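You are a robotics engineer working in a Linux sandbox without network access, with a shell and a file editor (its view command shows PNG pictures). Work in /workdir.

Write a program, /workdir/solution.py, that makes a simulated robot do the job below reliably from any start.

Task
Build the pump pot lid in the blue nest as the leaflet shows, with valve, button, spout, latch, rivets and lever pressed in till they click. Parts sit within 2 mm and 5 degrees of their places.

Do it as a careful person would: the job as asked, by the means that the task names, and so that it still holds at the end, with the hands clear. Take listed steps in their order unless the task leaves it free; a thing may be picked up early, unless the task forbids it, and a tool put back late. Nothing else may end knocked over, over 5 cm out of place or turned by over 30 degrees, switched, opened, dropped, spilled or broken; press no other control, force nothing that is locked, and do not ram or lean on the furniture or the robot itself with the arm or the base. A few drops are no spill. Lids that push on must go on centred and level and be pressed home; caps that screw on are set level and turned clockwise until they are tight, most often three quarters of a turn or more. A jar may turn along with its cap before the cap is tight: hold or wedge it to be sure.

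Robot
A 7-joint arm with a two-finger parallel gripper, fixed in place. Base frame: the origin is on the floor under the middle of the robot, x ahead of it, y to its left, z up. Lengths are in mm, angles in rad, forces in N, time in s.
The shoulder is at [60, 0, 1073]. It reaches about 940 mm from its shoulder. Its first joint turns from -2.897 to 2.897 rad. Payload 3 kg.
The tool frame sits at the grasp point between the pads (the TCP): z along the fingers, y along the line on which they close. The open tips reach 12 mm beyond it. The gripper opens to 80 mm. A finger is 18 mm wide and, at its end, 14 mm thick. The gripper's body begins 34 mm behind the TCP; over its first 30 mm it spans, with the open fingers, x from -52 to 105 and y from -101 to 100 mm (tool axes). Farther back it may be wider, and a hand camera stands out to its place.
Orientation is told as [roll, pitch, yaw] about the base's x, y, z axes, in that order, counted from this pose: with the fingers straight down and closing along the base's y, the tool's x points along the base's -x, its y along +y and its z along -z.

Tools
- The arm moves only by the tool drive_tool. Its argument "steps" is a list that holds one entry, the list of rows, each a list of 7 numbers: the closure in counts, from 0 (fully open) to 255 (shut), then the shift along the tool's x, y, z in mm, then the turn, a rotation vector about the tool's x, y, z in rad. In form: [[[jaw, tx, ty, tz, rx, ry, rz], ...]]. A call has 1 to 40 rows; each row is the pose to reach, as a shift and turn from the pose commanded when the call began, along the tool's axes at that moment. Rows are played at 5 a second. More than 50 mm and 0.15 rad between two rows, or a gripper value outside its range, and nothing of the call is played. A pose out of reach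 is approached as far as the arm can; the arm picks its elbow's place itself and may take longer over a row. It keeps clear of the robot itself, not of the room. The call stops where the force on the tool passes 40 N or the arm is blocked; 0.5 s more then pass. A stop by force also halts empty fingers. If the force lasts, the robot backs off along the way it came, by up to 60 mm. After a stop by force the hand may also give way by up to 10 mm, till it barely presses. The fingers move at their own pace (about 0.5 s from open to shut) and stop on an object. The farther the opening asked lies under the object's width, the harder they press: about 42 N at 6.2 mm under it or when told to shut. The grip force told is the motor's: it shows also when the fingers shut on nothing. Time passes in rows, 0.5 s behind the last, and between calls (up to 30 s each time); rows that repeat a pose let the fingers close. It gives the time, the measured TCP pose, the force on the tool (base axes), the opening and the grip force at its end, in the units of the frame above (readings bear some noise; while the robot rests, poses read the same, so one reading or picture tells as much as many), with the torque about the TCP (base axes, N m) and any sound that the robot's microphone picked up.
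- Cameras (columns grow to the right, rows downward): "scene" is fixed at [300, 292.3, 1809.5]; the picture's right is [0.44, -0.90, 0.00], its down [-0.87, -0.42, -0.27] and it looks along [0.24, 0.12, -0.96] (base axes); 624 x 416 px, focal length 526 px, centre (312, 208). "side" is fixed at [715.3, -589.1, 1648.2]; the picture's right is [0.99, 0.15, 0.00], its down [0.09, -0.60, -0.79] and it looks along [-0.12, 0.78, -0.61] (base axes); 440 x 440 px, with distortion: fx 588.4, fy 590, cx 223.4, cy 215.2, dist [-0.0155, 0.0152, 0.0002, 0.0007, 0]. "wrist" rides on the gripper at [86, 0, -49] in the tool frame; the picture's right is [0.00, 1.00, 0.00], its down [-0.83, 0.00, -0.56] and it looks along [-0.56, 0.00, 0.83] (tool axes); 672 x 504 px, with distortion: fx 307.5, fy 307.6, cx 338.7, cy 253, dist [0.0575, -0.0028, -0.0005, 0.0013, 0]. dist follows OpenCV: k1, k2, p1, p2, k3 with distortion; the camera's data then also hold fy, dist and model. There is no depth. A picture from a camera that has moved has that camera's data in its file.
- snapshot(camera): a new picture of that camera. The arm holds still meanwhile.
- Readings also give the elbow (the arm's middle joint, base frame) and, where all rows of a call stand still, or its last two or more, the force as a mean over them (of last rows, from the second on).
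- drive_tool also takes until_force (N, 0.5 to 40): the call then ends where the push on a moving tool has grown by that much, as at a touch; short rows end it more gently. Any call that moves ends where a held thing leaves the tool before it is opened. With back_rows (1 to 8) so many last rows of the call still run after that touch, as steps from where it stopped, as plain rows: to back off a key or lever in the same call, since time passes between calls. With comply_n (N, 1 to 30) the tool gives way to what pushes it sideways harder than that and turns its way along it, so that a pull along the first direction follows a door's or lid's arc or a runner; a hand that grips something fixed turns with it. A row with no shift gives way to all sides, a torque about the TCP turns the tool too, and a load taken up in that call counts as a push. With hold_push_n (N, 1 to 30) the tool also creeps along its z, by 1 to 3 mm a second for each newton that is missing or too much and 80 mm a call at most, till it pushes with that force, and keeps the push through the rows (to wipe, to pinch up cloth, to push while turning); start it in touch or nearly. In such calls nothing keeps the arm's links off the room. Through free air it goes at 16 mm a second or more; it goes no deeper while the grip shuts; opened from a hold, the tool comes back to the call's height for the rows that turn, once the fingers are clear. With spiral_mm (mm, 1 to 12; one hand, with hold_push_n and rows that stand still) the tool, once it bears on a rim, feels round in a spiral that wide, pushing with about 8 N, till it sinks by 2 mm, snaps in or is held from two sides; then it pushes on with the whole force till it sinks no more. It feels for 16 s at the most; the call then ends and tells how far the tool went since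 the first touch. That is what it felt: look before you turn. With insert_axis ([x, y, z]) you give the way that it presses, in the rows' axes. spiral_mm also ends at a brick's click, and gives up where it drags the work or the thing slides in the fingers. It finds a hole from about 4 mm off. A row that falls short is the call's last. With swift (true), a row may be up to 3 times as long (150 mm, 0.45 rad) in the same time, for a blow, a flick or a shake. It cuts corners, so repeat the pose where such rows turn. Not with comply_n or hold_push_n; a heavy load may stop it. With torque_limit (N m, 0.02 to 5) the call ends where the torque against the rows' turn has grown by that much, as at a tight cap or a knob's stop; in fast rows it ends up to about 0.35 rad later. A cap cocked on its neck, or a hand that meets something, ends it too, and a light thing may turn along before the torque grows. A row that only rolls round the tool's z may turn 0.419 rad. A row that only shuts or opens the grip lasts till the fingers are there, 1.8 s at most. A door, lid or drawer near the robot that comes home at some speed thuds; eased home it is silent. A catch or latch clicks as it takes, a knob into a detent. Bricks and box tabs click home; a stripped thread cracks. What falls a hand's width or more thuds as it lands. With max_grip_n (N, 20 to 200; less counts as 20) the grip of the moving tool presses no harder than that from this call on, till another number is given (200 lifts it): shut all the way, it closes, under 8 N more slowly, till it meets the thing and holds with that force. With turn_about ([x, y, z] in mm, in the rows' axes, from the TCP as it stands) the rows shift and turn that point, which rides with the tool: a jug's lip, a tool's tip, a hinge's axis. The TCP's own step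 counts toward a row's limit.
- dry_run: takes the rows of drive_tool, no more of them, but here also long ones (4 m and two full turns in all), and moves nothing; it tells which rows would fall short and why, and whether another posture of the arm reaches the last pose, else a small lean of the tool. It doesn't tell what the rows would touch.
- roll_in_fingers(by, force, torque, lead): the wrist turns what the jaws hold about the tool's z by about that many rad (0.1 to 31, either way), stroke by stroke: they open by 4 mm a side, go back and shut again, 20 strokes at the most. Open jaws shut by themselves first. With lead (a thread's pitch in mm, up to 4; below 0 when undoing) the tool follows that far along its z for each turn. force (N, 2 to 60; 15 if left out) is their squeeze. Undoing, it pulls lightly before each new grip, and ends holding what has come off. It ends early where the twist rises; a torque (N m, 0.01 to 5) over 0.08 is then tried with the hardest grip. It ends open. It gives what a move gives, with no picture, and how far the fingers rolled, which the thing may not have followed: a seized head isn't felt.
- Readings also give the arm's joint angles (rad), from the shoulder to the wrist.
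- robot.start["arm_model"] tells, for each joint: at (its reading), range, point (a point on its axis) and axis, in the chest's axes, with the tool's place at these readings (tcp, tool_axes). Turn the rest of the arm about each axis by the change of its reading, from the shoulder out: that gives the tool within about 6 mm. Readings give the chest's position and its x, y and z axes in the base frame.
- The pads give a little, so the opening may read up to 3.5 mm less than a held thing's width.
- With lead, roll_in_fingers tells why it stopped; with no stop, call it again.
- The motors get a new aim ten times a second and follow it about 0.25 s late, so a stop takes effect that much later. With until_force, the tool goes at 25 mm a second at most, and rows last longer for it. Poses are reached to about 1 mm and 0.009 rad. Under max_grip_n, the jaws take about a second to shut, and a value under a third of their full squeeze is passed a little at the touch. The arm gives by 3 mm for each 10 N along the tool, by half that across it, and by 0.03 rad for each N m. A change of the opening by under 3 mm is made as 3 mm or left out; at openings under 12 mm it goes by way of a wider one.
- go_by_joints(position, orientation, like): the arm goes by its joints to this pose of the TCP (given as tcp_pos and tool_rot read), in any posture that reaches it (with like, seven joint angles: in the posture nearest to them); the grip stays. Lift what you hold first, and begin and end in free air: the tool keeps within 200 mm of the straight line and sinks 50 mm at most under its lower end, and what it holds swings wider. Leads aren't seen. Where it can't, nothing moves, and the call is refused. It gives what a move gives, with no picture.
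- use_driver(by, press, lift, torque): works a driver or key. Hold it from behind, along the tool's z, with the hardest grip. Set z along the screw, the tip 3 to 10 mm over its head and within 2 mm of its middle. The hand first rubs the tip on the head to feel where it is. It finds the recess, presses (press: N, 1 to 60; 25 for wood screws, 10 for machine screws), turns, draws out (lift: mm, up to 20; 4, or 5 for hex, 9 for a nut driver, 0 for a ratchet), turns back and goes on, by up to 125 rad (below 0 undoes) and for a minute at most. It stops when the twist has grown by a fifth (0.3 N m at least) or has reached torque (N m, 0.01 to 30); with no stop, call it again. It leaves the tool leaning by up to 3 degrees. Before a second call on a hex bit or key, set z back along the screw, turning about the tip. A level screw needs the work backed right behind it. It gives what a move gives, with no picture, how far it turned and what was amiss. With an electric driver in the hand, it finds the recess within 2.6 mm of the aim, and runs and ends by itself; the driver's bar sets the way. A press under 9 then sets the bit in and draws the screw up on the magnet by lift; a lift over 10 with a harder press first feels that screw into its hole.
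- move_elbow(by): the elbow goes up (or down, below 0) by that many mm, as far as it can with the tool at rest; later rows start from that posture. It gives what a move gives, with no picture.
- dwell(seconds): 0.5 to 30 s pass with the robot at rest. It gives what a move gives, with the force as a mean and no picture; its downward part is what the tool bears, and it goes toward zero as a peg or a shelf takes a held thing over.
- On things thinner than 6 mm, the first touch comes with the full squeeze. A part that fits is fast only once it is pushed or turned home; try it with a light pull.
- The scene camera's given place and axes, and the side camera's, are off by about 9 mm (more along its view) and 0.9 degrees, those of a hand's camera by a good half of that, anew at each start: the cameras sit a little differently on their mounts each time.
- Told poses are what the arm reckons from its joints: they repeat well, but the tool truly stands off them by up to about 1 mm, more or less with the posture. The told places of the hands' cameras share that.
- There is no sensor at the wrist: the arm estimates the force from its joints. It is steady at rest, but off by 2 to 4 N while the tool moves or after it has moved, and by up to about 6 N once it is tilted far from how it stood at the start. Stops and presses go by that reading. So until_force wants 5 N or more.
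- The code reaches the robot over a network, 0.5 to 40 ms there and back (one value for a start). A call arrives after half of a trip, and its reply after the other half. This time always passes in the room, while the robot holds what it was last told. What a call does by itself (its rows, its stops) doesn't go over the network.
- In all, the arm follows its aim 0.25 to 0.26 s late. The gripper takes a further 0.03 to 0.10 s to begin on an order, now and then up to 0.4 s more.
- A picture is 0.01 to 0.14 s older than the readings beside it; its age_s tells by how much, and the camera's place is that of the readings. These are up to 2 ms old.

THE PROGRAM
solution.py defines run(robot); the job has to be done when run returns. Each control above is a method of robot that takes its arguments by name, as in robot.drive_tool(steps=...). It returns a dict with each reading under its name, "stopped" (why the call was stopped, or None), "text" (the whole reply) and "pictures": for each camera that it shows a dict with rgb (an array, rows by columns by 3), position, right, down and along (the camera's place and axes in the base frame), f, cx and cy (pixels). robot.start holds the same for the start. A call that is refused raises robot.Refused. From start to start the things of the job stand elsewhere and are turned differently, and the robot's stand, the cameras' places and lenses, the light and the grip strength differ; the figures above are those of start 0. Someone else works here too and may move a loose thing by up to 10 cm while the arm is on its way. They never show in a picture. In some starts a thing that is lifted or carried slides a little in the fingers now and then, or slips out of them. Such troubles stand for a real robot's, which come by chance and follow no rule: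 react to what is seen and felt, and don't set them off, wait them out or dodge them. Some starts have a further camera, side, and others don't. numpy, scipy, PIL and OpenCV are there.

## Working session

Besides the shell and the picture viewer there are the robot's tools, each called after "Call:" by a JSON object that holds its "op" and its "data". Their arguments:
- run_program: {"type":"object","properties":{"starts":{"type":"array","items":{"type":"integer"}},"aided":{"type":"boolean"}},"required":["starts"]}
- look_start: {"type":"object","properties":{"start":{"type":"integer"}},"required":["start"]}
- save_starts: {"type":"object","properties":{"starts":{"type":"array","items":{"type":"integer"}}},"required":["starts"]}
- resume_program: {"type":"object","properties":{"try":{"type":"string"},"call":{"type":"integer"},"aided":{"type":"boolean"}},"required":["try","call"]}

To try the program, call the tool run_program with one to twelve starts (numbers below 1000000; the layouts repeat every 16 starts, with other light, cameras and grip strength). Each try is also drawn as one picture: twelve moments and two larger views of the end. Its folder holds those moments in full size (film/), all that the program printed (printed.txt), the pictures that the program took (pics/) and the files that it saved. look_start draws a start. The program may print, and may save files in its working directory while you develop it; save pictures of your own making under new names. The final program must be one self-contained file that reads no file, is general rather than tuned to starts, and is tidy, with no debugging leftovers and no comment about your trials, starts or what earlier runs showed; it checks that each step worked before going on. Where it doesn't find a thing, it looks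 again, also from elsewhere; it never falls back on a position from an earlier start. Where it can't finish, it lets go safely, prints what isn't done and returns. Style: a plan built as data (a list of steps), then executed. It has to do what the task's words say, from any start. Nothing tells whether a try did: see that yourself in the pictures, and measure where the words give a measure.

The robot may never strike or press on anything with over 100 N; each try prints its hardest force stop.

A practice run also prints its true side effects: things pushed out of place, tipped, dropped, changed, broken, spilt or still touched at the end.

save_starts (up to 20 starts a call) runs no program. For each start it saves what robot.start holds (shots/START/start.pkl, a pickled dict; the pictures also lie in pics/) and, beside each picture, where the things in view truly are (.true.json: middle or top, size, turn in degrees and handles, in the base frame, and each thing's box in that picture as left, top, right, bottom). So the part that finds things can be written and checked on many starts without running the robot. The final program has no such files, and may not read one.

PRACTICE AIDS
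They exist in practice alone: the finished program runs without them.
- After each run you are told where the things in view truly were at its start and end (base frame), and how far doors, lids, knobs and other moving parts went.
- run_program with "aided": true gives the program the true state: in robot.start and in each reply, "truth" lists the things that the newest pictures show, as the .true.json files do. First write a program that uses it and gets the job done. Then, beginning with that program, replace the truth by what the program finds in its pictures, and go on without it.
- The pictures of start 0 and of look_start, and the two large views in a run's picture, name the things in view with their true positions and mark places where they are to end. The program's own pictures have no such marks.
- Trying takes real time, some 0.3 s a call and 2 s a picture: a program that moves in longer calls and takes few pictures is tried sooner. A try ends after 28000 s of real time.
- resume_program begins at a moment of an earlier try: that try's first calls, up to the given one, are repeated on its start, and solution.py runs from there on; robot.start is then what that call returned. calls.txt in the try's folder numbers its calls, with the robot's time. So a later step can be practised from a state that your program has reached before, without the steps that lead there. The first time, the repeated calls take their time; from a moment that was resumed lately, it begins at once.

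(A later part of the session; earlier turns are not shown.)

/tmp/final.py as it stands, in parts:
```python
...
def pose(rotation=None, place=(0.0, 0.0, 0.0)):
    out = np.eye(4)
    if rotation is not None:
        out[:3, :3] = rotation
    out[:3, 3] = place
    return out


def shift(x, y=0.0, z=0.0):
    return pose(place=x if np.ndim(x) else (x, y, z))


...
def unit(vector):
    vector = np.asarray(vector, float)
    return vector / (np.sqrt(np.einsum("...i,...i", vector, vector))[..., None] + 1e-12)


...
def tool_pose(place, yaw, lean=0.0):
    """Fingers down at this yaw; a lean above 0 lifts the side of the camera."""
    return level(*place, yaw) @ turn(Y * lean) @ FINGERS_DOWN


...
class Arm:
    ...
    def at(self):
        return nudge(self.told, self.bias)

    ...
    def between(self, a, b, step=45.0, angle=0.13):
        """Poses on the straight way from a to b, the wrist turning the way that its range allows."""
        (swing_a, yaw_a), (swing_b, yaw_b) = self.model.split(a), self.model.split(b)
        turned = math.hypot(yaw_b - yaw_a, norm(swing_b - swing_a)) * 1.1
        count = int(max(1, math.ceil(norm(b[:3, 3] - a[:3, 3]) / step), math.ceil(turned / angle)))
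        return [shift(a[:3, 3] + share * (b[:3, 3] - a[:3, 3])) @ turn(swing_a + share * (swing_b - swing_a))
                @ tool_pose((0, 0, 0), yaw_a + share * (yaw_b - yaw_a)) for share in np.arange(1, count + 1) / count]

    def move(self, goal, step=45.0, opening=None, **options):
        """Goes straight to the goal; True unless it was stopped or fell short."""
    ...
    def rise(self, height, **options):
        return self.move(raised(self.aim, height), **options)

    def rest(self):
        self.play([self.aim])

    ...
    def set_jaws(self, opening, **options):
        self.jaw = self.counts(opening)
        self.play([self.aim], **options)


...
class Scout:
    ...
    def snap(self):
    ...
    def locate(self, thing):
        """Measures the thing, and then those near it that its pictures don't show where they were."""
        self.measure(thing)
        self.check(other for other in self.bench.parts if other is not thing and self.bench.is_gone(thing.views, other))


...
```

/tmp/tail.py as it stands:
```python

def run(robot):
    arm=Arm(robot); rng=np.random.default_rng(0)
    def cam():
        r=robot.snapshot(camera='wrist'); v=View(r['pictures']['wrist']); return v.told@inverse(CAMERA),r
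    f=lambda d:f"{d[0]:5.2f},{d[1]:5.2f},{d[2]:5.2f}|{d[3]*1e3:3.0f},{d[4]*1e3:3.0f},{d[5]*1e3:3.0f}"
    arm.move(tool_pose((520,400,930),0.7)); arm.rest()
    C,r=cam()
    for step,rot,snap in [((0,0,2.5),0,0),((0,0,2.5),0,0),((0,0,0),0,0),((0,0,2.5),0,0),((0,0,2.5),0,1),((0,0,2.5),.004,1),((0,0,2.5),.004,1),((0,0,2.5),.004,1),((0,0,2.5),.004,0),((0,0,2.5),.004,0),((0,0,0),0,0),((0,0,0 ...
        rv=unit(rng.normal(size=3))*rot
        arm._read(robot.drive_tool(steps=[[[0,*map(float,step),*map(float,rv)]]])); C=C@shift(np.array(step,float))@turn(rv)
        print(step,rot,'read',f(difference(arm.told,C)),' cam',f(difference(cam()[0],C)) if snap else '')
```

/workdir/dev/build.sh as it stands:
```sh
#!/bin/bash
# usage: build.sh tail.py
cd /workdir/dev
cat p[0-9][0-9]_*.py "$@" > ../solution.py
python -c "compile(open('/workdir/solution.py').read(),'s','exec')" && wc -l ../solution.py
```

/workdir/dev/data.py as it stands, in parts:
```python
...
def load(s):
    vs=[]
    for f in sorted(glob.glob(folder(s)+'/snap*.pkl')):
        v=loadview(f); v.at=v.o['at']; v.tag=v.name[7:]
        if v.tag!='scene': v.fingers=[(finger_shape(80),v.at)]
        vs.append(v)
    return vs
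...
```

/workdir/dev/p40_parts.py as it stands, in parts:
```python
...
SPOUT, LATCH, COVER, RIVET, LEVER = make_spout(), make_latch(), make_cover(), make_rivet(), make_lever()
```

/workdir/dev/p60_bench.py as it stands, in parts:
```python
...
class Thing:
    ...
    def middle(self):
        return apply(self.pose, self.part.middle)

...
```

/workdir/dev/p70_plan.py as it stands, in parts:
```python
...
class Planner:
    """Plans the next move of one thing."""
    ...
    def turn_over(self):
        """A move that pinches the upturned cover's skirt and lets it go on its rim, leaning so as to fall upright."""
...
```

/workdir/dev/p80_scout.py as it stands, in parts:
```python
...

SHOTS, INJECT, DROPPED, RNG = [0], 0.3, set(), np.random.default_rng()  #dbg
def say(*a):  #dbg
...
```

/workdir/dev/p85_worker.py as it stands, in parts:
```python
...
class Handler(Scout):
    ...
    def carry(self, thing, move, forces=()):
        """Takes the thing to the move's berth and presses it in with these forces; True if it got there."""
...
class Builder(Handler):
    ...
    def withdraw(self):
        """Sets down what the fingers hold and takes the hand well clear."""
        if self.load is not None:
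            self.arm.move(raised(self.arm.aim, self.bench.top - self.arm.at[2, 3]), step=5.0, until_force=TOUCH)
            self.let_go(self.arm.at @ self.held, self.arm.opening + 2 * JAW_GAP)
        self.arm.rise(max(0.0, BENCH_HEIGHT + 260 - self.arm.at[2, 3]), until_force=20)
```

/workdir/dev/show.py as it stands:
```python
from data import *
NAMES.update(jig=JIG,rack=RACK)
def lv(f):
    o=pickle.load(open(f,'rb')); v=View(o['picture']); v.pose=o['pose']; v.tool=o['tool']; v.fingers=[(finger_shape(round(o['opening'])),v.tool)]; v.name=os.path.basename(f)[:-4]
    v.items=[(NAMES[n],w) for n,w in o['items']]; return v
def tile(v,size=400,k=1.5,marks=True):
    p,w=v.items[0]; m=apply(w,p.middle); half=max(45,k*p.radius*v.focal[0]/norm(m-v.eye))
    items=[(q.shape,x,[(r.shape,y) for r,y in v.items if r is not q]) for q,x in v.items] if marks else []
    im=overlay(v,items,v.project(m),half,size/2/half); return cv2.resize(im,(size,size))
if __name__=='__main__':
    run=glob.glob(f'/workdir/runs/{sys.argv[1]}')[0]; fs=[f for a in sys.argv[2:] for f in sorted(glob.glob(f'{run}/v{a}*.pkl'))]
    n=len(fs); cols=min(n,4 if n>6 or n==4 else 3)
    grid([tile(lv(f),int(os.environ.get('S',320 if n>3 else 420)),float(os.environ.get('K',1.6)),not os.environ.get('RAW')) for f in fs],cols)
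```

```bash
cd /workdir/dev; export OMP_NUM_THREADS=1; sed -i 's/SHOTS, INJECT, DROPPED, RNG = \[0\], 0.3,/SHOTS, INJECT, DROPPED, RNG = [0], 0.0,/' p80_scout.py; for r in 031_start79:156 029_start72:136 031_start74:93 031_start78:90; do echo $r $(grep snapshot ../runs/${r%:*}/calls.txt | sed -n "${r#*:}p"); done; python mktail.py 031_start79 7 1; ./build.sh tail_r.py
```

```text
031_start79:156 1076 1493.4 s snapshot
029_start72:136 949 1132.3 s snapshot
031_start74:93 574 807.3 s snapshot
031_start78:90 576 960.5 s snapshot
2584 ../solution.py
```

Call:
{"op": "resume_program", "data": {"try": "031_start79", "call": 1076, "aided": true}}

```text
start 79: the program ran to its end; ended at 2130 s after 435 calls; force stops 0; side effects: pl cover is still touched; picture: runs/032_start79/film.png
truly, at the start (base frame, mm): black lid housing middle [120.0, 760.0, 779.0], turned 84.0 degrees; large steel spring middle [391.0, 587.0, 766.0], turned 40.0 degrees; white pump bellows middle [258.0, 547.0, 770.0], turned 137.0 degrees; blue lid cover middle [668.0, 302.0, 764.0], turned 93.0 degrees; green air valve middle [494.0, 317.0, 781.0], turned -45.0 degrees; grey pump button middle [387.0, 334.0, 764.0], turned -121.0 degrees; chrome spout middle [443.0, 244.0, 761.0], turned 136.0 degrees; red thumb latch middle [603.0, 405.0, 757.0], turned 113.0 degrees; white push rivet middle [323.0, 566.0, 756.0], turned -73.0 degrees; white push rivet middle [453.0, 416.0, 759.0], turned -7.0 degrees; white push rivet middle [545.0, 486.0, 756.0], turned -54.0 degrees; yellow lock lever middle [524.0, 285.0, 783.0], turned -45.0 degrees
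truly, at the end (base frame, mm): black lid housing middle [426.0, 482.0, 791.0], turned -45.0 degrees; large steel spring middle [435.0, 491.0, 796.0], turned 15.0 degrees; white pump bellows middle [435.0, 491.0, 800.0], turned 133.0 degrees; blue lid cover middle [155.0, 589.0, 963.0], turned 81.0 degrees; green air valve middle [435.0, 491.0, 792.0], turned -72.0 degrees; grey pump button middle [435.0, 491.0, 828.0], turned -124.0 degrees; chrome spout middle [383.0, 440.0, 794.0], turned -45.0 degrees; red thumb latch middle [480.0, 536.0, 809.0], turned -45.0 degrees; white push rivet middle [465.0, 288.0, 778.0], turned -177.0 degrees; white push rivet middle [522.0, 232.0, 778.0], turned -178.0 degrees; white push rivet middle [494.0, 260.0, 778.0], turned 154.0 degrees; yellow lock lever middle [524.0, 285.0, 783.0], turned -45.0 degrees; blue plug middle [-42.0, 839.0, 757.0], turned -136.0 degrees; white plug middle [-10.0, 871.0, 757.0], turned -136.0 degrees
Trying again, as the cover slipped out.
Stopped the cover won't go in
```

```bash
cd /workdir/runs/032_start79; cut -c1-200 say.txt | head -50; cd /workdir/dev; export OMP_NUM_THREADS=1; RAW=1 S=400 python show.py 032_start79 00[0-9] 01[01]
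```

```text
inspect cover 0 [(0.01, 1), (0.02, 28), (0.85, 97)] err [-1.3 0.9 1.0]
inspect cover 2 [(0.92, 0)] err [-1.1 0.7 0.7]
 move cover 1.00 w 2.70 lean -40 74 short 0.00 ASIDE
 hover 4 0.82 [0.9 -0.4 0.4]
 grip 1.30 2.70 [-.11 .08 -0.2]
 route [(197, 21), (198, 20), (200, 21), (198, 23), (195, 29), (192, 56), (185, 69), (178, 70), (168, 66), (155, 50), (142, 26), (125, 20)]
 load 5 0.67 [-0.6 -0.3 2.3] [.01 -.02 .00] err [-0.6 -0.6 1.2]
 near [0.7 -0.2] [0.4 -0.3]
 down [0.7 -0.2 -1.1] [1.6 -3.3 3.3] []
inspect cover 6 [(0.01, 1), (0.9, 82)] err [-2.3 0.3 1.0]
inspect cover 8 [(0.93, 1)] err [-1.9 .10 0.8]
 move cover 0.58 w 2.70 lean -40 74 short 0.00 ASIDE
 hover 10 0.81 [-0.3 -0.7 0.5]
 grip 1.20 2.70 [-.03 -0.9 0.6]
 route [(188, 20), (184, 22), (184, 37), (188, 63), (198, 72), (210, 69), (188, 59), (158, 33), (125, 20)]
 load 11 0.70 [-1.3 -0.5 -1.9] [.00 -.03 .01] err [-.10 -0.2 0.6]
 near [-0.4 -1.4] [-0.4 -0.3]
 down [-0.4 -0.4 -1.3] [2.0 -3.8 2.2] []
inspect cover 12 [(0.03, 1), (0.23, 55), (0.94, 56)] err [-1.4 .00 0.8]
inspect cover 14 [(0.92, 0)] err [-1.3 -.00 1.1]
 move cover 0.58 w 2.70 lean -40 74 short 0.00 ASIDE
 hover 16 0.85 [-.03 -0.6 0.5]
 grip 1.30 2.70 [0.2 0.8 0.4]
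 route [(223, 20), (214, 22), (209, 36), (208, 65), (215, 74), (210, 72), (188, 62), (158, 36), (122, 20)]
 load 17 0.68 [0.2 -0.3 -2.3] [-.02 -.03 .02] err [-0.3 -.10 1.2]
 load 18 0.71 [0.4 -0.2 .00] [-.01 -.00 .00] err [.10 -.10 1.4]
 near [0.4 -0.5] [0.5 -.08]
 down [0.7 .07 -0.9] [2.6 -4.2 1.1] []
inspect cover 19 [(0.0, 0), (0.8, 128)] err [-2.5 0.4 1.3]
inspect cover 21 [(0.92, 1)] err [-2.0 -.10 1.1]
 move cover 0.63 w 2.70 lean -40 74 short 0.00 ASIDE
 hover 23 0.84 [-0.8 -.14 0.3]
 grip 1.30 2.70 [0.2 -0.6 -.03]
 route [(142, 26), (172, 30), (178, 31), (175, 33), (165, 28), (148, 33), (122, 34), (88, 25)]
 load 24 0.69 [1.8 -1.4 -1.7] [-.04 .00 .01] err [-1.7 .10 -0.5]
 near [0.9 -0.2] [0.4 .01]
 down [0.5 0.5 -1.2] [-3.0 -0.2 2.4] []
inspect cover 25 [(0.01, 0), (0.9, 83)] err [-1.6 .10 0.9]
inspect cover 27 [(0.9, 0)] err [-1.5 -.00 1.3]
 move cover 0.48 w 2.70 lean -40 74 short 0.00 ASIDE
 hover 29 0.85 [-.11 -0.2 -0.2]
 grip 1.20 2.70 [0.2 0.4 0.5]
 route [(165, 22), (185, 32), (195, 35), (195, 35), (182, 27), (162, 34), (130, 36), (88, 26)]
 load 30 0.71 [1.4 -1.1 2.4] [-.05 -.01 .01] err [-2.3 0.8 0.3]
 near [-0.4 -0.2] [0.2 .05]
 down [-0.5 -0.4 -1.3] [-1.8 1.3 1.0] []
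inspect cover 31 [(0.01, 2), (0.07, 54), (0.84, 71)] err [-1.1 .10 1.1]
inspect cover 33 [(0.91, 0)] err [-1.1 0.2 1.1]
 move cover 0.51 w 2.70 lean -40 74 short 0.00 ASIDE
 hover 35 0.84 [-0.2 -0.5 0.4]
```

View /tmp/a.png

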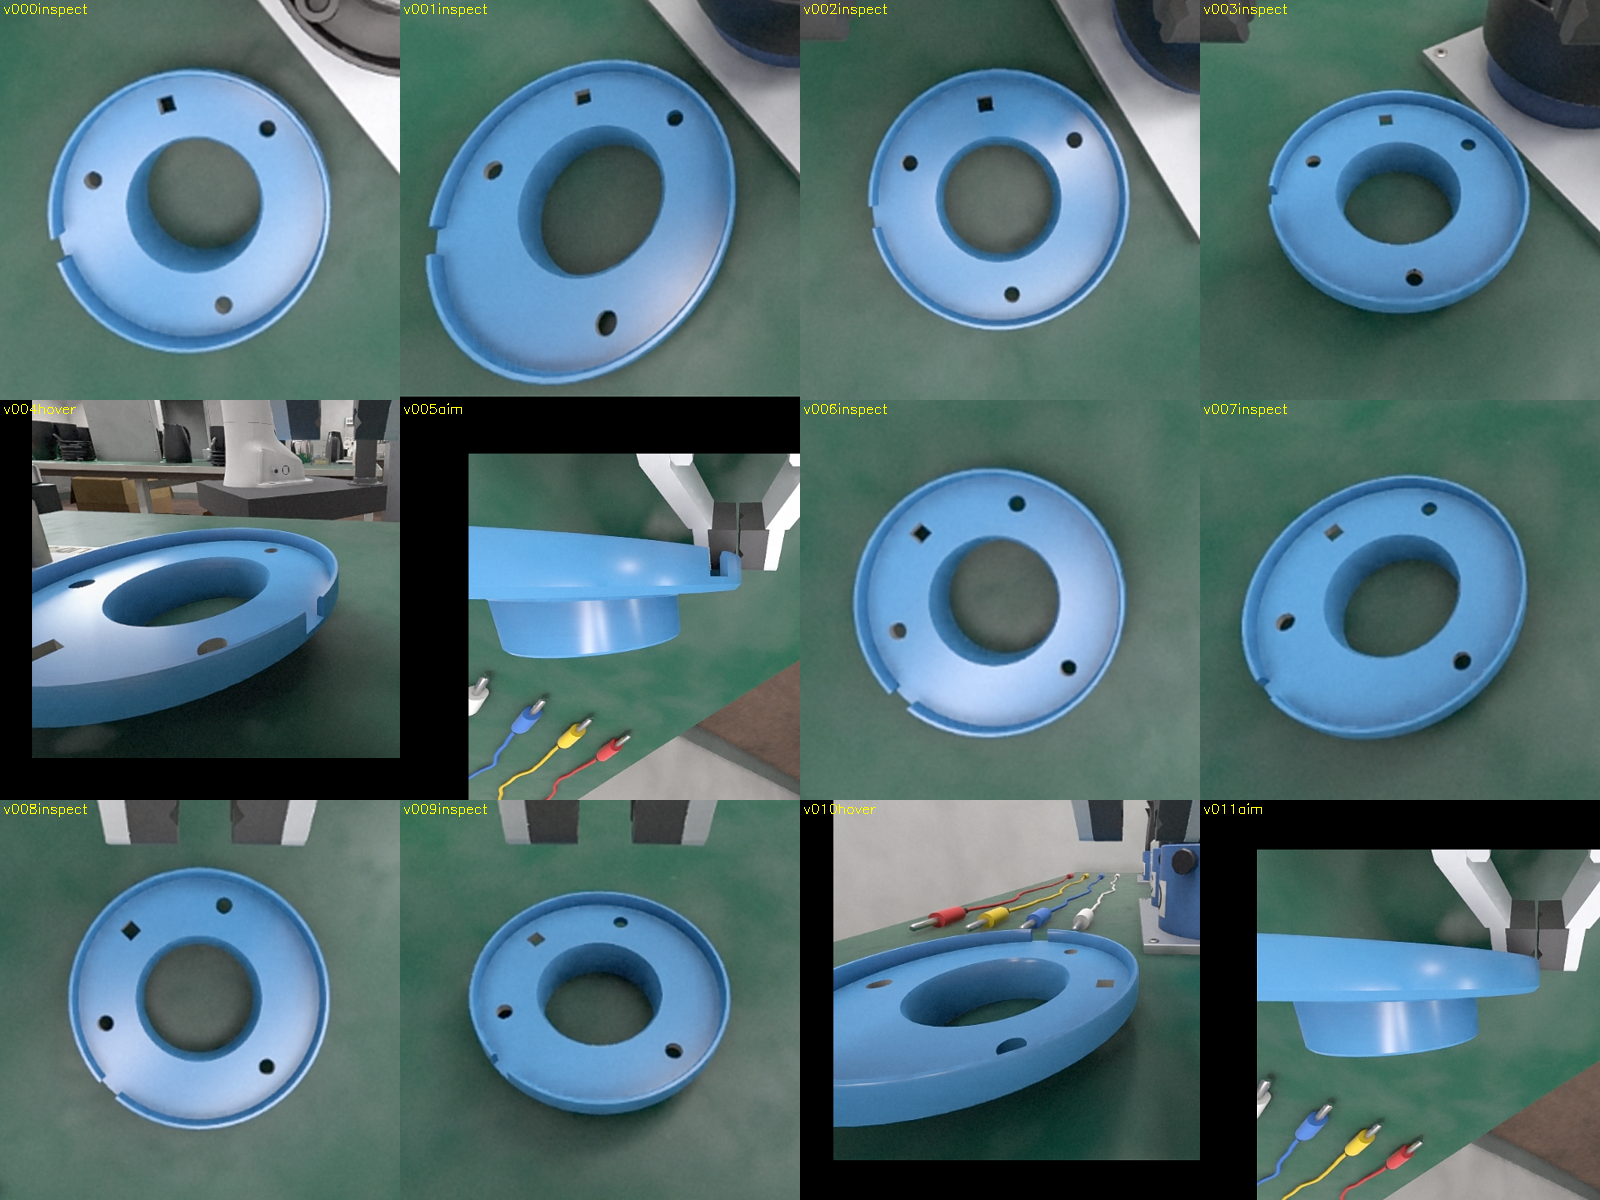

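```bash
cd /workdir/runs/032_start79; sed -n 22,48p log.txt | cut -c1-200; tail -22 say.txt | cut -c1-160
```

```text
1541.2 [165.6 706.6 824.1] [0.5, -3.2, -1.0] 1.2 [1.23, 1.31, 0.09, 0.62, 0.47, 1.69, -1.36] []
1542.6 [153.9 709.7 836.2] [0.8, -3.7, -0.2] 1.2 [1.24, 1.27, 0.02, 0.7, 0.67, 1.7, -0.87] []
1544.0 [145.8 706.7 837. ] [2.5, -2.5, -1.7] 1.2 [1.22, 1.25, 0.03, 0.79, 0.78, 1.69, -0.37] []
1545.3 [141.3 696.9 838.2] [1.5, -3.8, 0.0] 1.2 [1.19, 1.18, 0.03, 0.94, 0.88, 1.66, 0.06] []
1546.5 [140.1 680.9 831.6] [1.3, -3.3, -0.5] 1.2 [1.17, 1.14, 0.04, 1.08, 0.96, 1.65, 0.39] []
1547.5 [142.8 659.2 818. ] [1.1, -2.9, -0.7] 1.2 [1.14, 1.11, 0.03, 1.21, 1.02, 1.65, 0.6] []
1548.5 [149.4 630.3 818. ] [1.2, -1.6, -0.7] 1.2 [1.12, 1.03, 0.02, 1.35, 1.05, 1.65, 0.68] []
1549.2 [149.4 630.  813.4] [1.3, -1.6, 0.1] 1.2 [1.12, 1.04, 0.02, 1.36, 1.05, 1.63, 0.66] []
1550.0 [149.4 629.9 813.5] [1.3, -1.7, 0.0] 1.2 [1.12, 1.04, 0.02, 1.36, 1.05, 1.63, 0.66] []
1551.4 [147.9 630.7 802.1] [1.6, -2.7, 0.5] 1.2 [1.11, 1.07, 0.04, 1.34, 1.06, 1.64, 0.66] []
1552.6 [149.  630.2 797.7] [2.1, -3.6, 0.4] 1.2 [1.11, 1.08, 0.04, 1.34, 1.06, 1.63, 0.66] []
1553.5 [149.3 630.4 793.5] [1.6, -3.3, 3.3] 1.2 [1.1, 1.09, 0.04, 1.32, 1.06, 1.63, 0.65] []
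1554.5 [149.  630.2 792.5] [1.8, -2.0, 0.7] 11.2 [1.1, 1.1, 0.04, 1.32, 1.06, 1.63, 0.65] []
1555.6 [202.1 629.5 806.5] [1.2, -3.2, -1.0] 11.2 [1.04, 1.14, 0.03, 1.19, 1.02, 1.72, 0.7] []
1557.5 [202.1 629.8 841.3] [0.6, -2.9, -1.9] 11.2 [1.03, 1.06, 0.04, 1.25, 1.01, 1.73, 0.72] []
1559.0 [172.4 682.7 924.1] [1.5, -4.1, 0.1] 11.2 [1.25, 0.7, 0.03, 1.44, 0.6, 1.24, 1.03] []
1559.8 [172.3 682.7 924.2] [1.5, -4.2, 0.2] 11.2 [1.25, 0.7, 0.03, 1.44, 0.6, 1.24, 1.03] []
1561.5 [ 98.7 684.8 928.8] [0.4, -3.0, -0.6] 11.2 [1.51, 0.57, 0.01, 1.63, -0.01, 0.94, 1.55] []
1562.2 [ 98.8 684.8 928.8] [0.4, -3.0, -0.7] 11.2 [1.51, 0.57, 0.01, 1.63, -0.01, 0.95, 1.55] []
1570.7 [151.3 751.3 882.5] [1.7, -3.0, -1.2] 11.2 [1.3, 1.03, 0.03, 0.98, 0.56, 1.35, 1.12] []
1571.4 [151.3 751.3 882.8] [1.3, -2.9, -1.2] 11.2 [1.3, 1.03, 0.03, 0.98, 0.56, 1.34, 1.12] []
1573.1 [ 76.9 750.7 888. ] [0.2, -2.2, 0.3] 11.2 [1.54, 0.84, 0.01, 1.27, -0.01, 1.03, 1.54] []
1573.9 [ 77.  750.7 888. ] [0.4, -2.3, 0.1] 11.2 [1.54, 0.84, 0.01, 1.27, -0.0, 1.03, 1.54] []
1587.1 [144.8 788.8 838.7] [1.6, -1.6, -1.3] 11.2 [1.38, 0.94, 0.03, 1.34, 0.97, 0.67, -1.7] []
1587.8 [144.8 788.8 838.8] [1.7, -1.5, -1.3] 11.2 [1.38, 0.94, 0.03, 1.34, 0.97, 0.67, -1.7] []
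1590.1 [144.2 787.6 796.8] [1.2, -2.2, -1.4] 11.2 [1.36, 1.03, 0.06, 1.29, 0.97, 0.65, -1.74] []
1591.5 [143.9 787.5 789.2] [1.2, -1.0, 0.3] 11.2 [1.36, 1.05, 0.06, 1.28, 0.97, 0.64, -1.75] []
 load 58 0.76 [-0.8 0.6 0.6] [-.00 .00 .01] err [-0.9 0.8 0.5]
 near [-0.2 -0.4] [-0.4 -.14]
 down [-.00 0.5 -1.1] [-2.2 2.1 4.5] []
inspect cover 59 [(0.01, 2), (0.92, 87)] err [-1.1 .10 0.9]
inspect cover 61 [(0.9, 0)] err [-1.1 0.4 1.2]
 move cover 0.48 w 2.70 lean -40 74 short 0.00 ASIDE
 hover 63 0.80 [0.3 -0.6 .13]
 grip 1.20 2.70 [-.12 .03 0.2]
 route [(122, 21), (155, 20), (180, 22), (198, 26), (208, 28), (210, 24), (205, 20), (192, 22)]
 load 64 0.68 [1.6 -0.4 -1.6] [.03 -.06 .01] err [-1.8 0.8 1.3]
 load 65 0.83 [0.3 -.12 -1.1] [-.01 .00 -.00] err [-1.7 0.8 -0.5]
 near [-0.8 0.3] [-0.4 0.3]
 down [-1.0 0.2 -0.8] [-1.7 0.9 1.6] []
inspect cover 66 [(0.04, 2), (0.12, 56), (0.9, 61)] err [-1.5 -.10 1.7]
inspect cover 68 [(0.91, 0)] err [-1.8 -.00 1.4]
 move cover 0.48 w 2.70 lean -40 74 short 0.00 ASIDE
 hover 70 0.85 [-.13 -0.2 -.12]
 grip 1.30 2.70 [-0.3 -0.6 0.4]
 route [(108, 21), (148, 24), (178, 28), (198, 31), (205, 29), (202, 32), (190, 26), (168, 34), (132, 31), (88, 23)]
 load 71 0.67 [-0.7 0.2 1.1] [.01 .01 .01] err [-2.2 0.9 0.4]
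 near [-0.8 -0.7] [.02 -0.2]
 down [-.02 .01 -1.3] [-2.4 1.2 2.9] []
```

```bash
cd /workdir/dev; export OMP_NUM_THREADS=1; python mktail.py 031_start79 7 1; python - <<'E'
s=open('tail_r.py').read()
a=s.index('    try:\n'); 
s=s[:a]+'''    thing = next(t for t in b.parts if t.part is COVER)
    def shot(tag):
        v = w.snap(); cv2.imwrite(f"rel{v.number:03d}.png", v.rgb[..., ::-1].astype(np.uint8))
        print(tag, v.number, w.arm.at[:3, 3].round(), [(t["centre"], t.get("size")) for t in w.truth if "cover" in t["name"]])
    def let_go(where, opening, back=0.0):
        w.load.pose = where; b.parts.append(w.load); w.load = None
        shot("held"); w.arm.set_jaws(opening); shot("open")
        for k in range(6):
            w.arm.move(w.arm.aim @ shift(0, 0, -10 - 3 * k)); shot("back")
        w.arm.rise(35)
    w.let_go = let_go
    w.locate(thing); w.carry(thing, Planner(b, w.arm, thing).turn_over())
    w.withdraw()
'''
open('tail_r.py','w').write(s)
E
./build.sh tail_r.py
```

```text
2588 ../solution.py
```

Call:
{"op": "resume_program", "data": {"try": "031_start79", "call": 1076, "aided": true}}

```text
start 79: the program ran to its end; ended at 1567 s after 63 calls; force stops 0; side effects: pl cover is still touched; picture: runs/033_start79/film.png
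truly, at the start (base frame, mm): black lid housing middle [120.0, 760.0, 779.0], turned 84.0 degrees; large steel spring middle [391.0, 587.0, 766.0], turned 40.0 degrees; white pump bellows middle [258.0, 547.0, 770.0], turned 137.0 degrees; blue lid cover middle [668.0, 302.0, 764.0], turned 93.0 degrees; green air valve middle [494.0, 317.0, 781.0], turned -45.0 degrees; grey pump button middle [387.0, 334.0, 764.0], turned -121.0 degrees; chrome spout middle [443.0, 244.0, 761.0], turned 136.0 degrees; red thumb latch middle [603.0, 405.0, 757.0], turned 113.0 degrees; white push rivet middle [323.0, 566.0, 756.0], turned -73.0 degrees; white push rivet middle [453.0, 416.0, 759.0], turned -7.0 degrees; white push rivet middle [545.0, 486.0, 756.0], turned -54.0 degrees; yellow lock lever middle [524.0, 285.0, 783.0], turned -45.0 degrees
truly, at the end (base frame, mm): black lid housing middle [426.0, 482.0, 791.0], turned -45.0 degrees; white pump bellows middle [435.0, 491.0, 800.0], turned 133.0 degrees; blue lid cover middle [238.0, 652.0, 963.0], turned 63.0 degrees; grey pump button middle [435.0, 491.0, 828.0], turned -124.0 degrees; chrome spout middle [383.0, 440.0, 794.0], turned -45.0 degrees; red thumb latch middle [480.0, 536.0, 809.0], turned -45.0 degrees; white push rivet middle [465.0, 288.0, 778.0], turned -177.0 degrees; white push rivet middle [522.0, 232.0, 778.0], turned -178.0 degrees; white push rivet middle [494.0, 260.0, 778.0], turned 154.0 degrees; yellow lock lever middle [524.0, 285.0, 783.0], turned -45.0 degrees; marker pen middle [329.0, 979.0, 759.0], turned -25.0 degrees; leaflet middle [652.0, 699.0, 883.0], turned -30.0 degrees; white plug middle [-10.0, 871.0, 757.0], turned -136.0 degrees; blue plug middle [-42.0, 839.0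, 757.0], turned -136.0 degrees
held 6 [149. 630. 794.] [([128.0, 684.0, 806.0], [110.0, 110.0, 29.0])]
open 7 [149. 630. 794.] [([135.0, 685.0, 799.0], [110.0, 110.0, 29.0])]
back 8 [159. 630. 796.] [([138.0, 687.0, 793.0], [110.0, 110.0, 29.0])]
back 9 [171. 629. 799.] [([143.0, 686.0, 793.0], [110.0, 110.0, 29.0])]
back 10 [186. 629. 803.] [([151.0, 686.0, 793.0], [110.0, 110.0, 29.0])]
back 11 [205. 629. 808.] [([166.0, 681.0, 795.0], [110.0, 110.0, 29.0])]
back 12 [226. 628. 813.] [([184.0, 675.0, 797.0], [110.0, 110.0, 29.0])]
back 13 [250. 628. 819.] [([208.0, 670.0, 799.0], [110.0, 110.0, 29.0])]
```

```bash
cd /workdir/runs/033_start79; python -c "
import cv2,glob,numpy as np
f=sorted(glob.glob('rel*.png')); ims=[cv2.resize(cv2.imread(x),(400,300)) for x in f]
cv2.imwrite('/tmp/a.png',np.vstack([np.hstack(ims[:4]),np.hstack(ims[4:8])]))"
```

```text
(no output)
```

View /tmp/a.png

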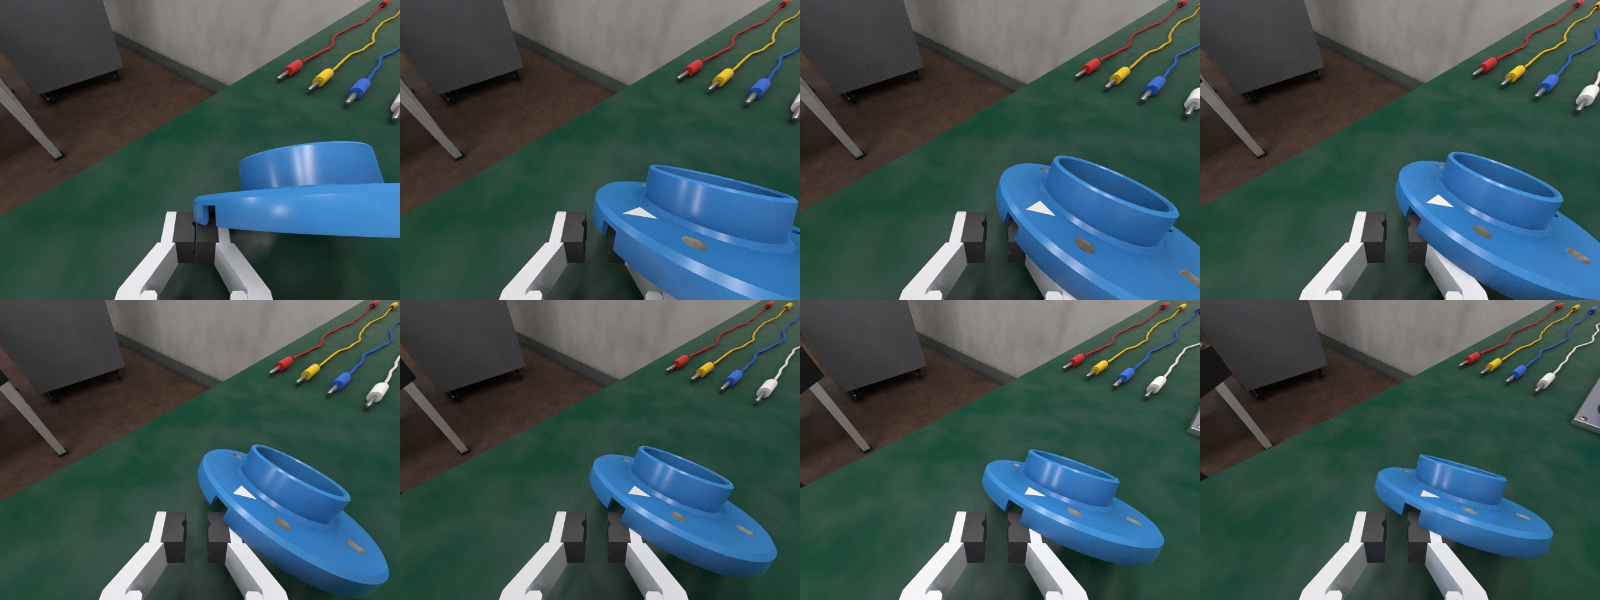

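```bash
cd /workdir/dev; export OMP_NUM_THREADS=1; python - <<'E'
s=open('tail_r.py').read()
a=s.index('        for k in range(6):'); b=s.index('        w.arm.rise(35)')
s=s[:a]+'''        arm = w.arm; start = arm.aim; away = -unit(start[:3, 2] * (1, 1, 0))
        end = tool_pose(np.r_[(start[:3, 3] + 110 * away)[:2], b.top + 25], arm.yaw)
        ps = arm.between(start, end, 100, 0.22)
        for p in ps:
            arm.move(p); shot("back")
'''+s[b:]
open('tail_r.py','w').write(s)
E
./build.sh tail_r.py; cat > rel.py <<'E'
import cv2,glob,numpy as np,sys
f=sorted(glob.glob(f'/workdir/runs/{sys.argv[1]}*/rel*.png')); ims=[cv2.resize(cv2.imread(x),(320,240)) for x in f]; ims+=[0*ims[0]]*(-len(ims)%5)
cv2.imwrite('/tmp/a.png',np.vstack([np.hstack(ims[k:k+5]) for k in range(0,len(ims),5)]))
E
```

```text
2591 ../solution.py
```

Call:
{"op": "resume_program", "data": {"try": "031_start79", "call": 1076, "aided": true}}

```text
start 79: the program ran to its end; ended at 1571 s after 59 calls; force stops 0; side effects: none; picture: runs/034_start79/film.png
truly, at the start (base frame, mm): black lid housing middle [120.0, 760.0, 779.0], turned 84.0 degrees; large steel spring middle [391.0, 587.0, 766.0], turned 40.0 degrees; white pump bellows middle [258.0, 547.0, 770.0], turned 137.0 degrees; blue lid cover middle [668.0, 302.0, 764.0], turned 93.0 degrees; green air valve middle [494.0, 317.0, 781.0], turned -45.0 degrees; grey pump button middle [387.0, 334.0, 764.0], turned -121.0 degrees; chrome spout middle [443.0, 244.0, 761.0], turned 136.0 degrees; red thumb latch middle [603.0, 405.0, 757.0], turned 113.0 degrees; white push rivet middle [323.0, 566.0, 756.0], turned -73.0 degrees; white push rivet middle [453.0, 416.0, 759.0], turned -7.0 degrees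; white push rivet middle [545.0, 486.0, 756.0], turned -54.0 degrees; yellow lock lever middle [524.0, 285.0, 783.0], turned -45.0 degrees
truly, at the end (base frame, mm): black lid housing middle [426.0, 482.0, 791.0], turned -45.0 degrees; white pump bellows middle [435.0, 491.0, 800.0], turned 133.0 degrees; blue lid cover middle [-27.0, 724.0, 764.0], turned -178.0 degrees; grey pump button middle [435.0, 491.0, 828.0], turned -124.0 degrees; chrome spout middle [383.0, 440.0, 794.0], turned -45.0 degrees; red thumb latch middle [480.0, 536.0, 809.0], turned -45.0 degrees; white push rivet middle [465.0, 288.0, 778.0], turned -177.0 degrees; white push rivet middle [522.0, 232.0, 778.0], turned -178.0 degrees; white push rivet middle [494.0, 260.0, 778.0], turned 154.0 degrees; yellow lock lever middle [524.0, 285.0, 783.0], turned -45.0 degrees; marker pen middle [329.0, 979.0, 759.0], turned -25.0 degrees; white plug middle [-10.0, 871.0, 757.0], turned -136.0 degrees; blue plug middle [-42.0, 839.0, 757.0], turned -136.0 degrees; leaflet middle [652.0, 699.0, 883.0], turned -30.0 degrees; yellow plug middle [-74.0, 807.0, 757.0], turned -136.0 degrees; box of latches middle [481.0, 1011.0, 835.0], turned -40.0 degrees
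Trying again, as the cover slipped out.
held 5 [141. 672. 826.] [([-27.0, 724.0, 764.0], [110.0, 110.0, 29.0])]
open 6 [141. 672. 826.] [([-27.0, 724.0, 764.0], [110.0, 110.0, 29.0])]
back 7 [156. 673. 820.] [([-27.0, 724.0, 764.0], [110.0, 110.0, 29.0])]
back 8 [172. 674. 812.] [([-27.0, 724.0, 764.0], [110.0, 110.0, 29.0])]
back 9 [187. 674. 804.] [([-27.0, 724.0, 764.0], [110.0, 110.0, 29.0])]
back 10 [203. 675. 797.] [([-27.0, 724.0, 764.0], [110.0, 110.0, 29.0])]
back 11 [219. 676. 789.] [([-27.0, 724.0, 764.0], [110.0, 110.0, 29.0])]
back 12 [235. 677. 783.] [([-27.0, 724.0, 764.0], [110.0, 110.0, 29.0])]
back 13 [250. 678. 775.] [([-27.0, 724.0, 764.0], [110.0, 110.0, 29.0])]
```

```bash
cd /workdir/dev; export OMP_NUM_THREADS=1; python - <<'E'
s=open('tail_r.py').read()
s=s.replace("    w.let_go = let_go\n    w.locate(thing); w.carry(thing, Planner(b, w.arm, thing).turn_over())\n","""    plain = w.let_go
    w.let_go = lambda where, opening, back=0.0: let_go(where, opening) if back else plain(where, opening)
    w.arm.rest()
    for _ in range(3):
        w.locate(thing); print("up", thing.pose[2, 2], thing.middle.round())
        if thing.pose[2, 2] > 0: break
        w.carry(thing, Planner(b, w.arm, thing).turn_over())
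""")
open('tail_r.py','w').write(s)
E
./build.sh tail_r.py; cat ../runs/034_start79/say.txt | cut -c1-200;  sed -n 12,30p ../runs/034_start79/log.txt 2>/dev/null | cut -c1-200
```

```text
2596 ../solution.py
inspect cover 0 [(0.01, 0), (0.04, 19), (0.87, 97)] err [-1.3 0.9 0.9]
inspect cover 2 [(0.91, 0)] err [-1.2 0.7 1.0]
 move cover 1.07 w 2.70 lean -40 74 short 0.00 ASIDE
 hover 4 0.77 [1.2 -0.9 0.3]
 grip 1.20 2.70 [0.4 0.2 -0.3]
 route [(197, 21), (198, 20), (200, 21), (198, 23), (195, 29), (192, 56), (185, 69), (178, 70), (168, 65), (155, 50), (142, 26), (125, 20)]
TROUBLE the cover slipped out
```

Call:
{"op": "resume_program", "data": {"try": "031_start79", "call": 1076, "aided": true}}

```text
start 79: the program ran to its end; ended at 1584 s after 79 calls; force stops 0; side effects: none; picture: runs/035_start79/film.png
truly, at the start (base frame, mm): black lid housing middle [120.0, 760.0, 779.0], turned 84.0 degrees; large steel spring middle [391.0, 587.0, 766.0], turned 40.0 degrees; white pump bellows middle [258.0, 547.0, 770.0], turned 137.0 degrees; blue lid cover middle [668.0, 302.0, 764.0], turned 93.0 degrees; green air valve middle [494.0, 317.0, 781.0], turned -45.0 degrees; grey pump button middle [387.0, 334.0, 764.0], turned -121.0 degrees; chrome spout middle [443.0, 244.0, 761.0], turned 136.0 degrees; red thumb latch middle [603.0, 405.0, 757.0], turned 113.0 degrees; white push rivet middle [323.0, 566.0, 756.0], turned -73.0 degrees; white push rivet middle [453.0, 416.0, 759.0], turned -7.0 degrees; white push rivet middle [545.0, 486.0, 756.0], turned -54.0 degrees; yellow lock lever middle [524.0, 285.0, 783.0], turned -45.0 degrees
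truly, at the end (base frame, mm): black lid housing middle [426.0, 482.0, 791.0], turned -45.0 degrees; white pump bellows middle [435.0, 491.0, 800.0], turned 133.0 degrees; blue lid cover middle [142.0, 697.0, 764.0], turned 33.0 degrees; grey pump button middle [435.0, 491.0, 828.0], turned -124.0 degrees; chrome spout middle [383.0, 440.0, 794.0], turned -45.0 degrees; red thumb latch middle [480.0, 536.0, 809.0], turned -45.0 degrees; white push rivet middle [465.0, 288.0, 778.0], turned -177.0 degrees; white push rivet middle [522.0, 232.0, 778.0], turned -178.0 degrees; white push rivet middle [494.0, 260.0, 778.0], turned 154.0 degrees; yellow lock lever middle [524.0, 285.0, 783.0], turned -45.0 degrees; blue plug middle [-42.0, 839.0, 757.0], turned -136.0 degrees; white plug middle [-10.0, 871.0, 757.0], turned -136.0 degrees; yellow plug middle [-74.0, 807.0, 757.0], turned -136.0 degrees; red plug middle [-105.0, 776.0, 757.0], turned -136.0 degrees; marker pen middle [329.0, 979.0, 759.0], turned -25.0 degrees
up -0.9999953633250199 [319. 565. 765.]
held 6 [149. 630. 795.] [([127.0, 684.0, 806.0], [110.0, 110.0, 29.0])]
open 7 [149. 630. 795.] [([135.0, 685.0, 799.0], [110.0, 110.0, 29.0])]
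back 8 [165. 630. 793.] [([138.0, 687.0, 793.0], [110.0, 110.0, 29.0])]
back 9 [181. 630. 789.] [([139.0, 692.0, 786.0], [110.0, 110.0, 29.0])]
back 10 [196. 630. 787.] [([142.0, 697.0, 764.0], [110.0, 110.0, 29.0])]
back 11 [212. 630. 783.] [([142.0, 697.0, 764.0], [110.0, 110.0, 29.0])]
back 12 [228. 631. 781.] [([142.0, 697.0, 764.0], [110.0, 110.0, 29.0])]
back 13 [243. 630. 778.] [([142.0, 697.0, 764.0], [110.0, 110.0, 29.0])]
back 14 [259. 631. 775.] [([142.0, 697.0, 764.0], [110.0, 110.0, 29.0])]
up 0.9999786021609298 [140. 697. 764.]
```

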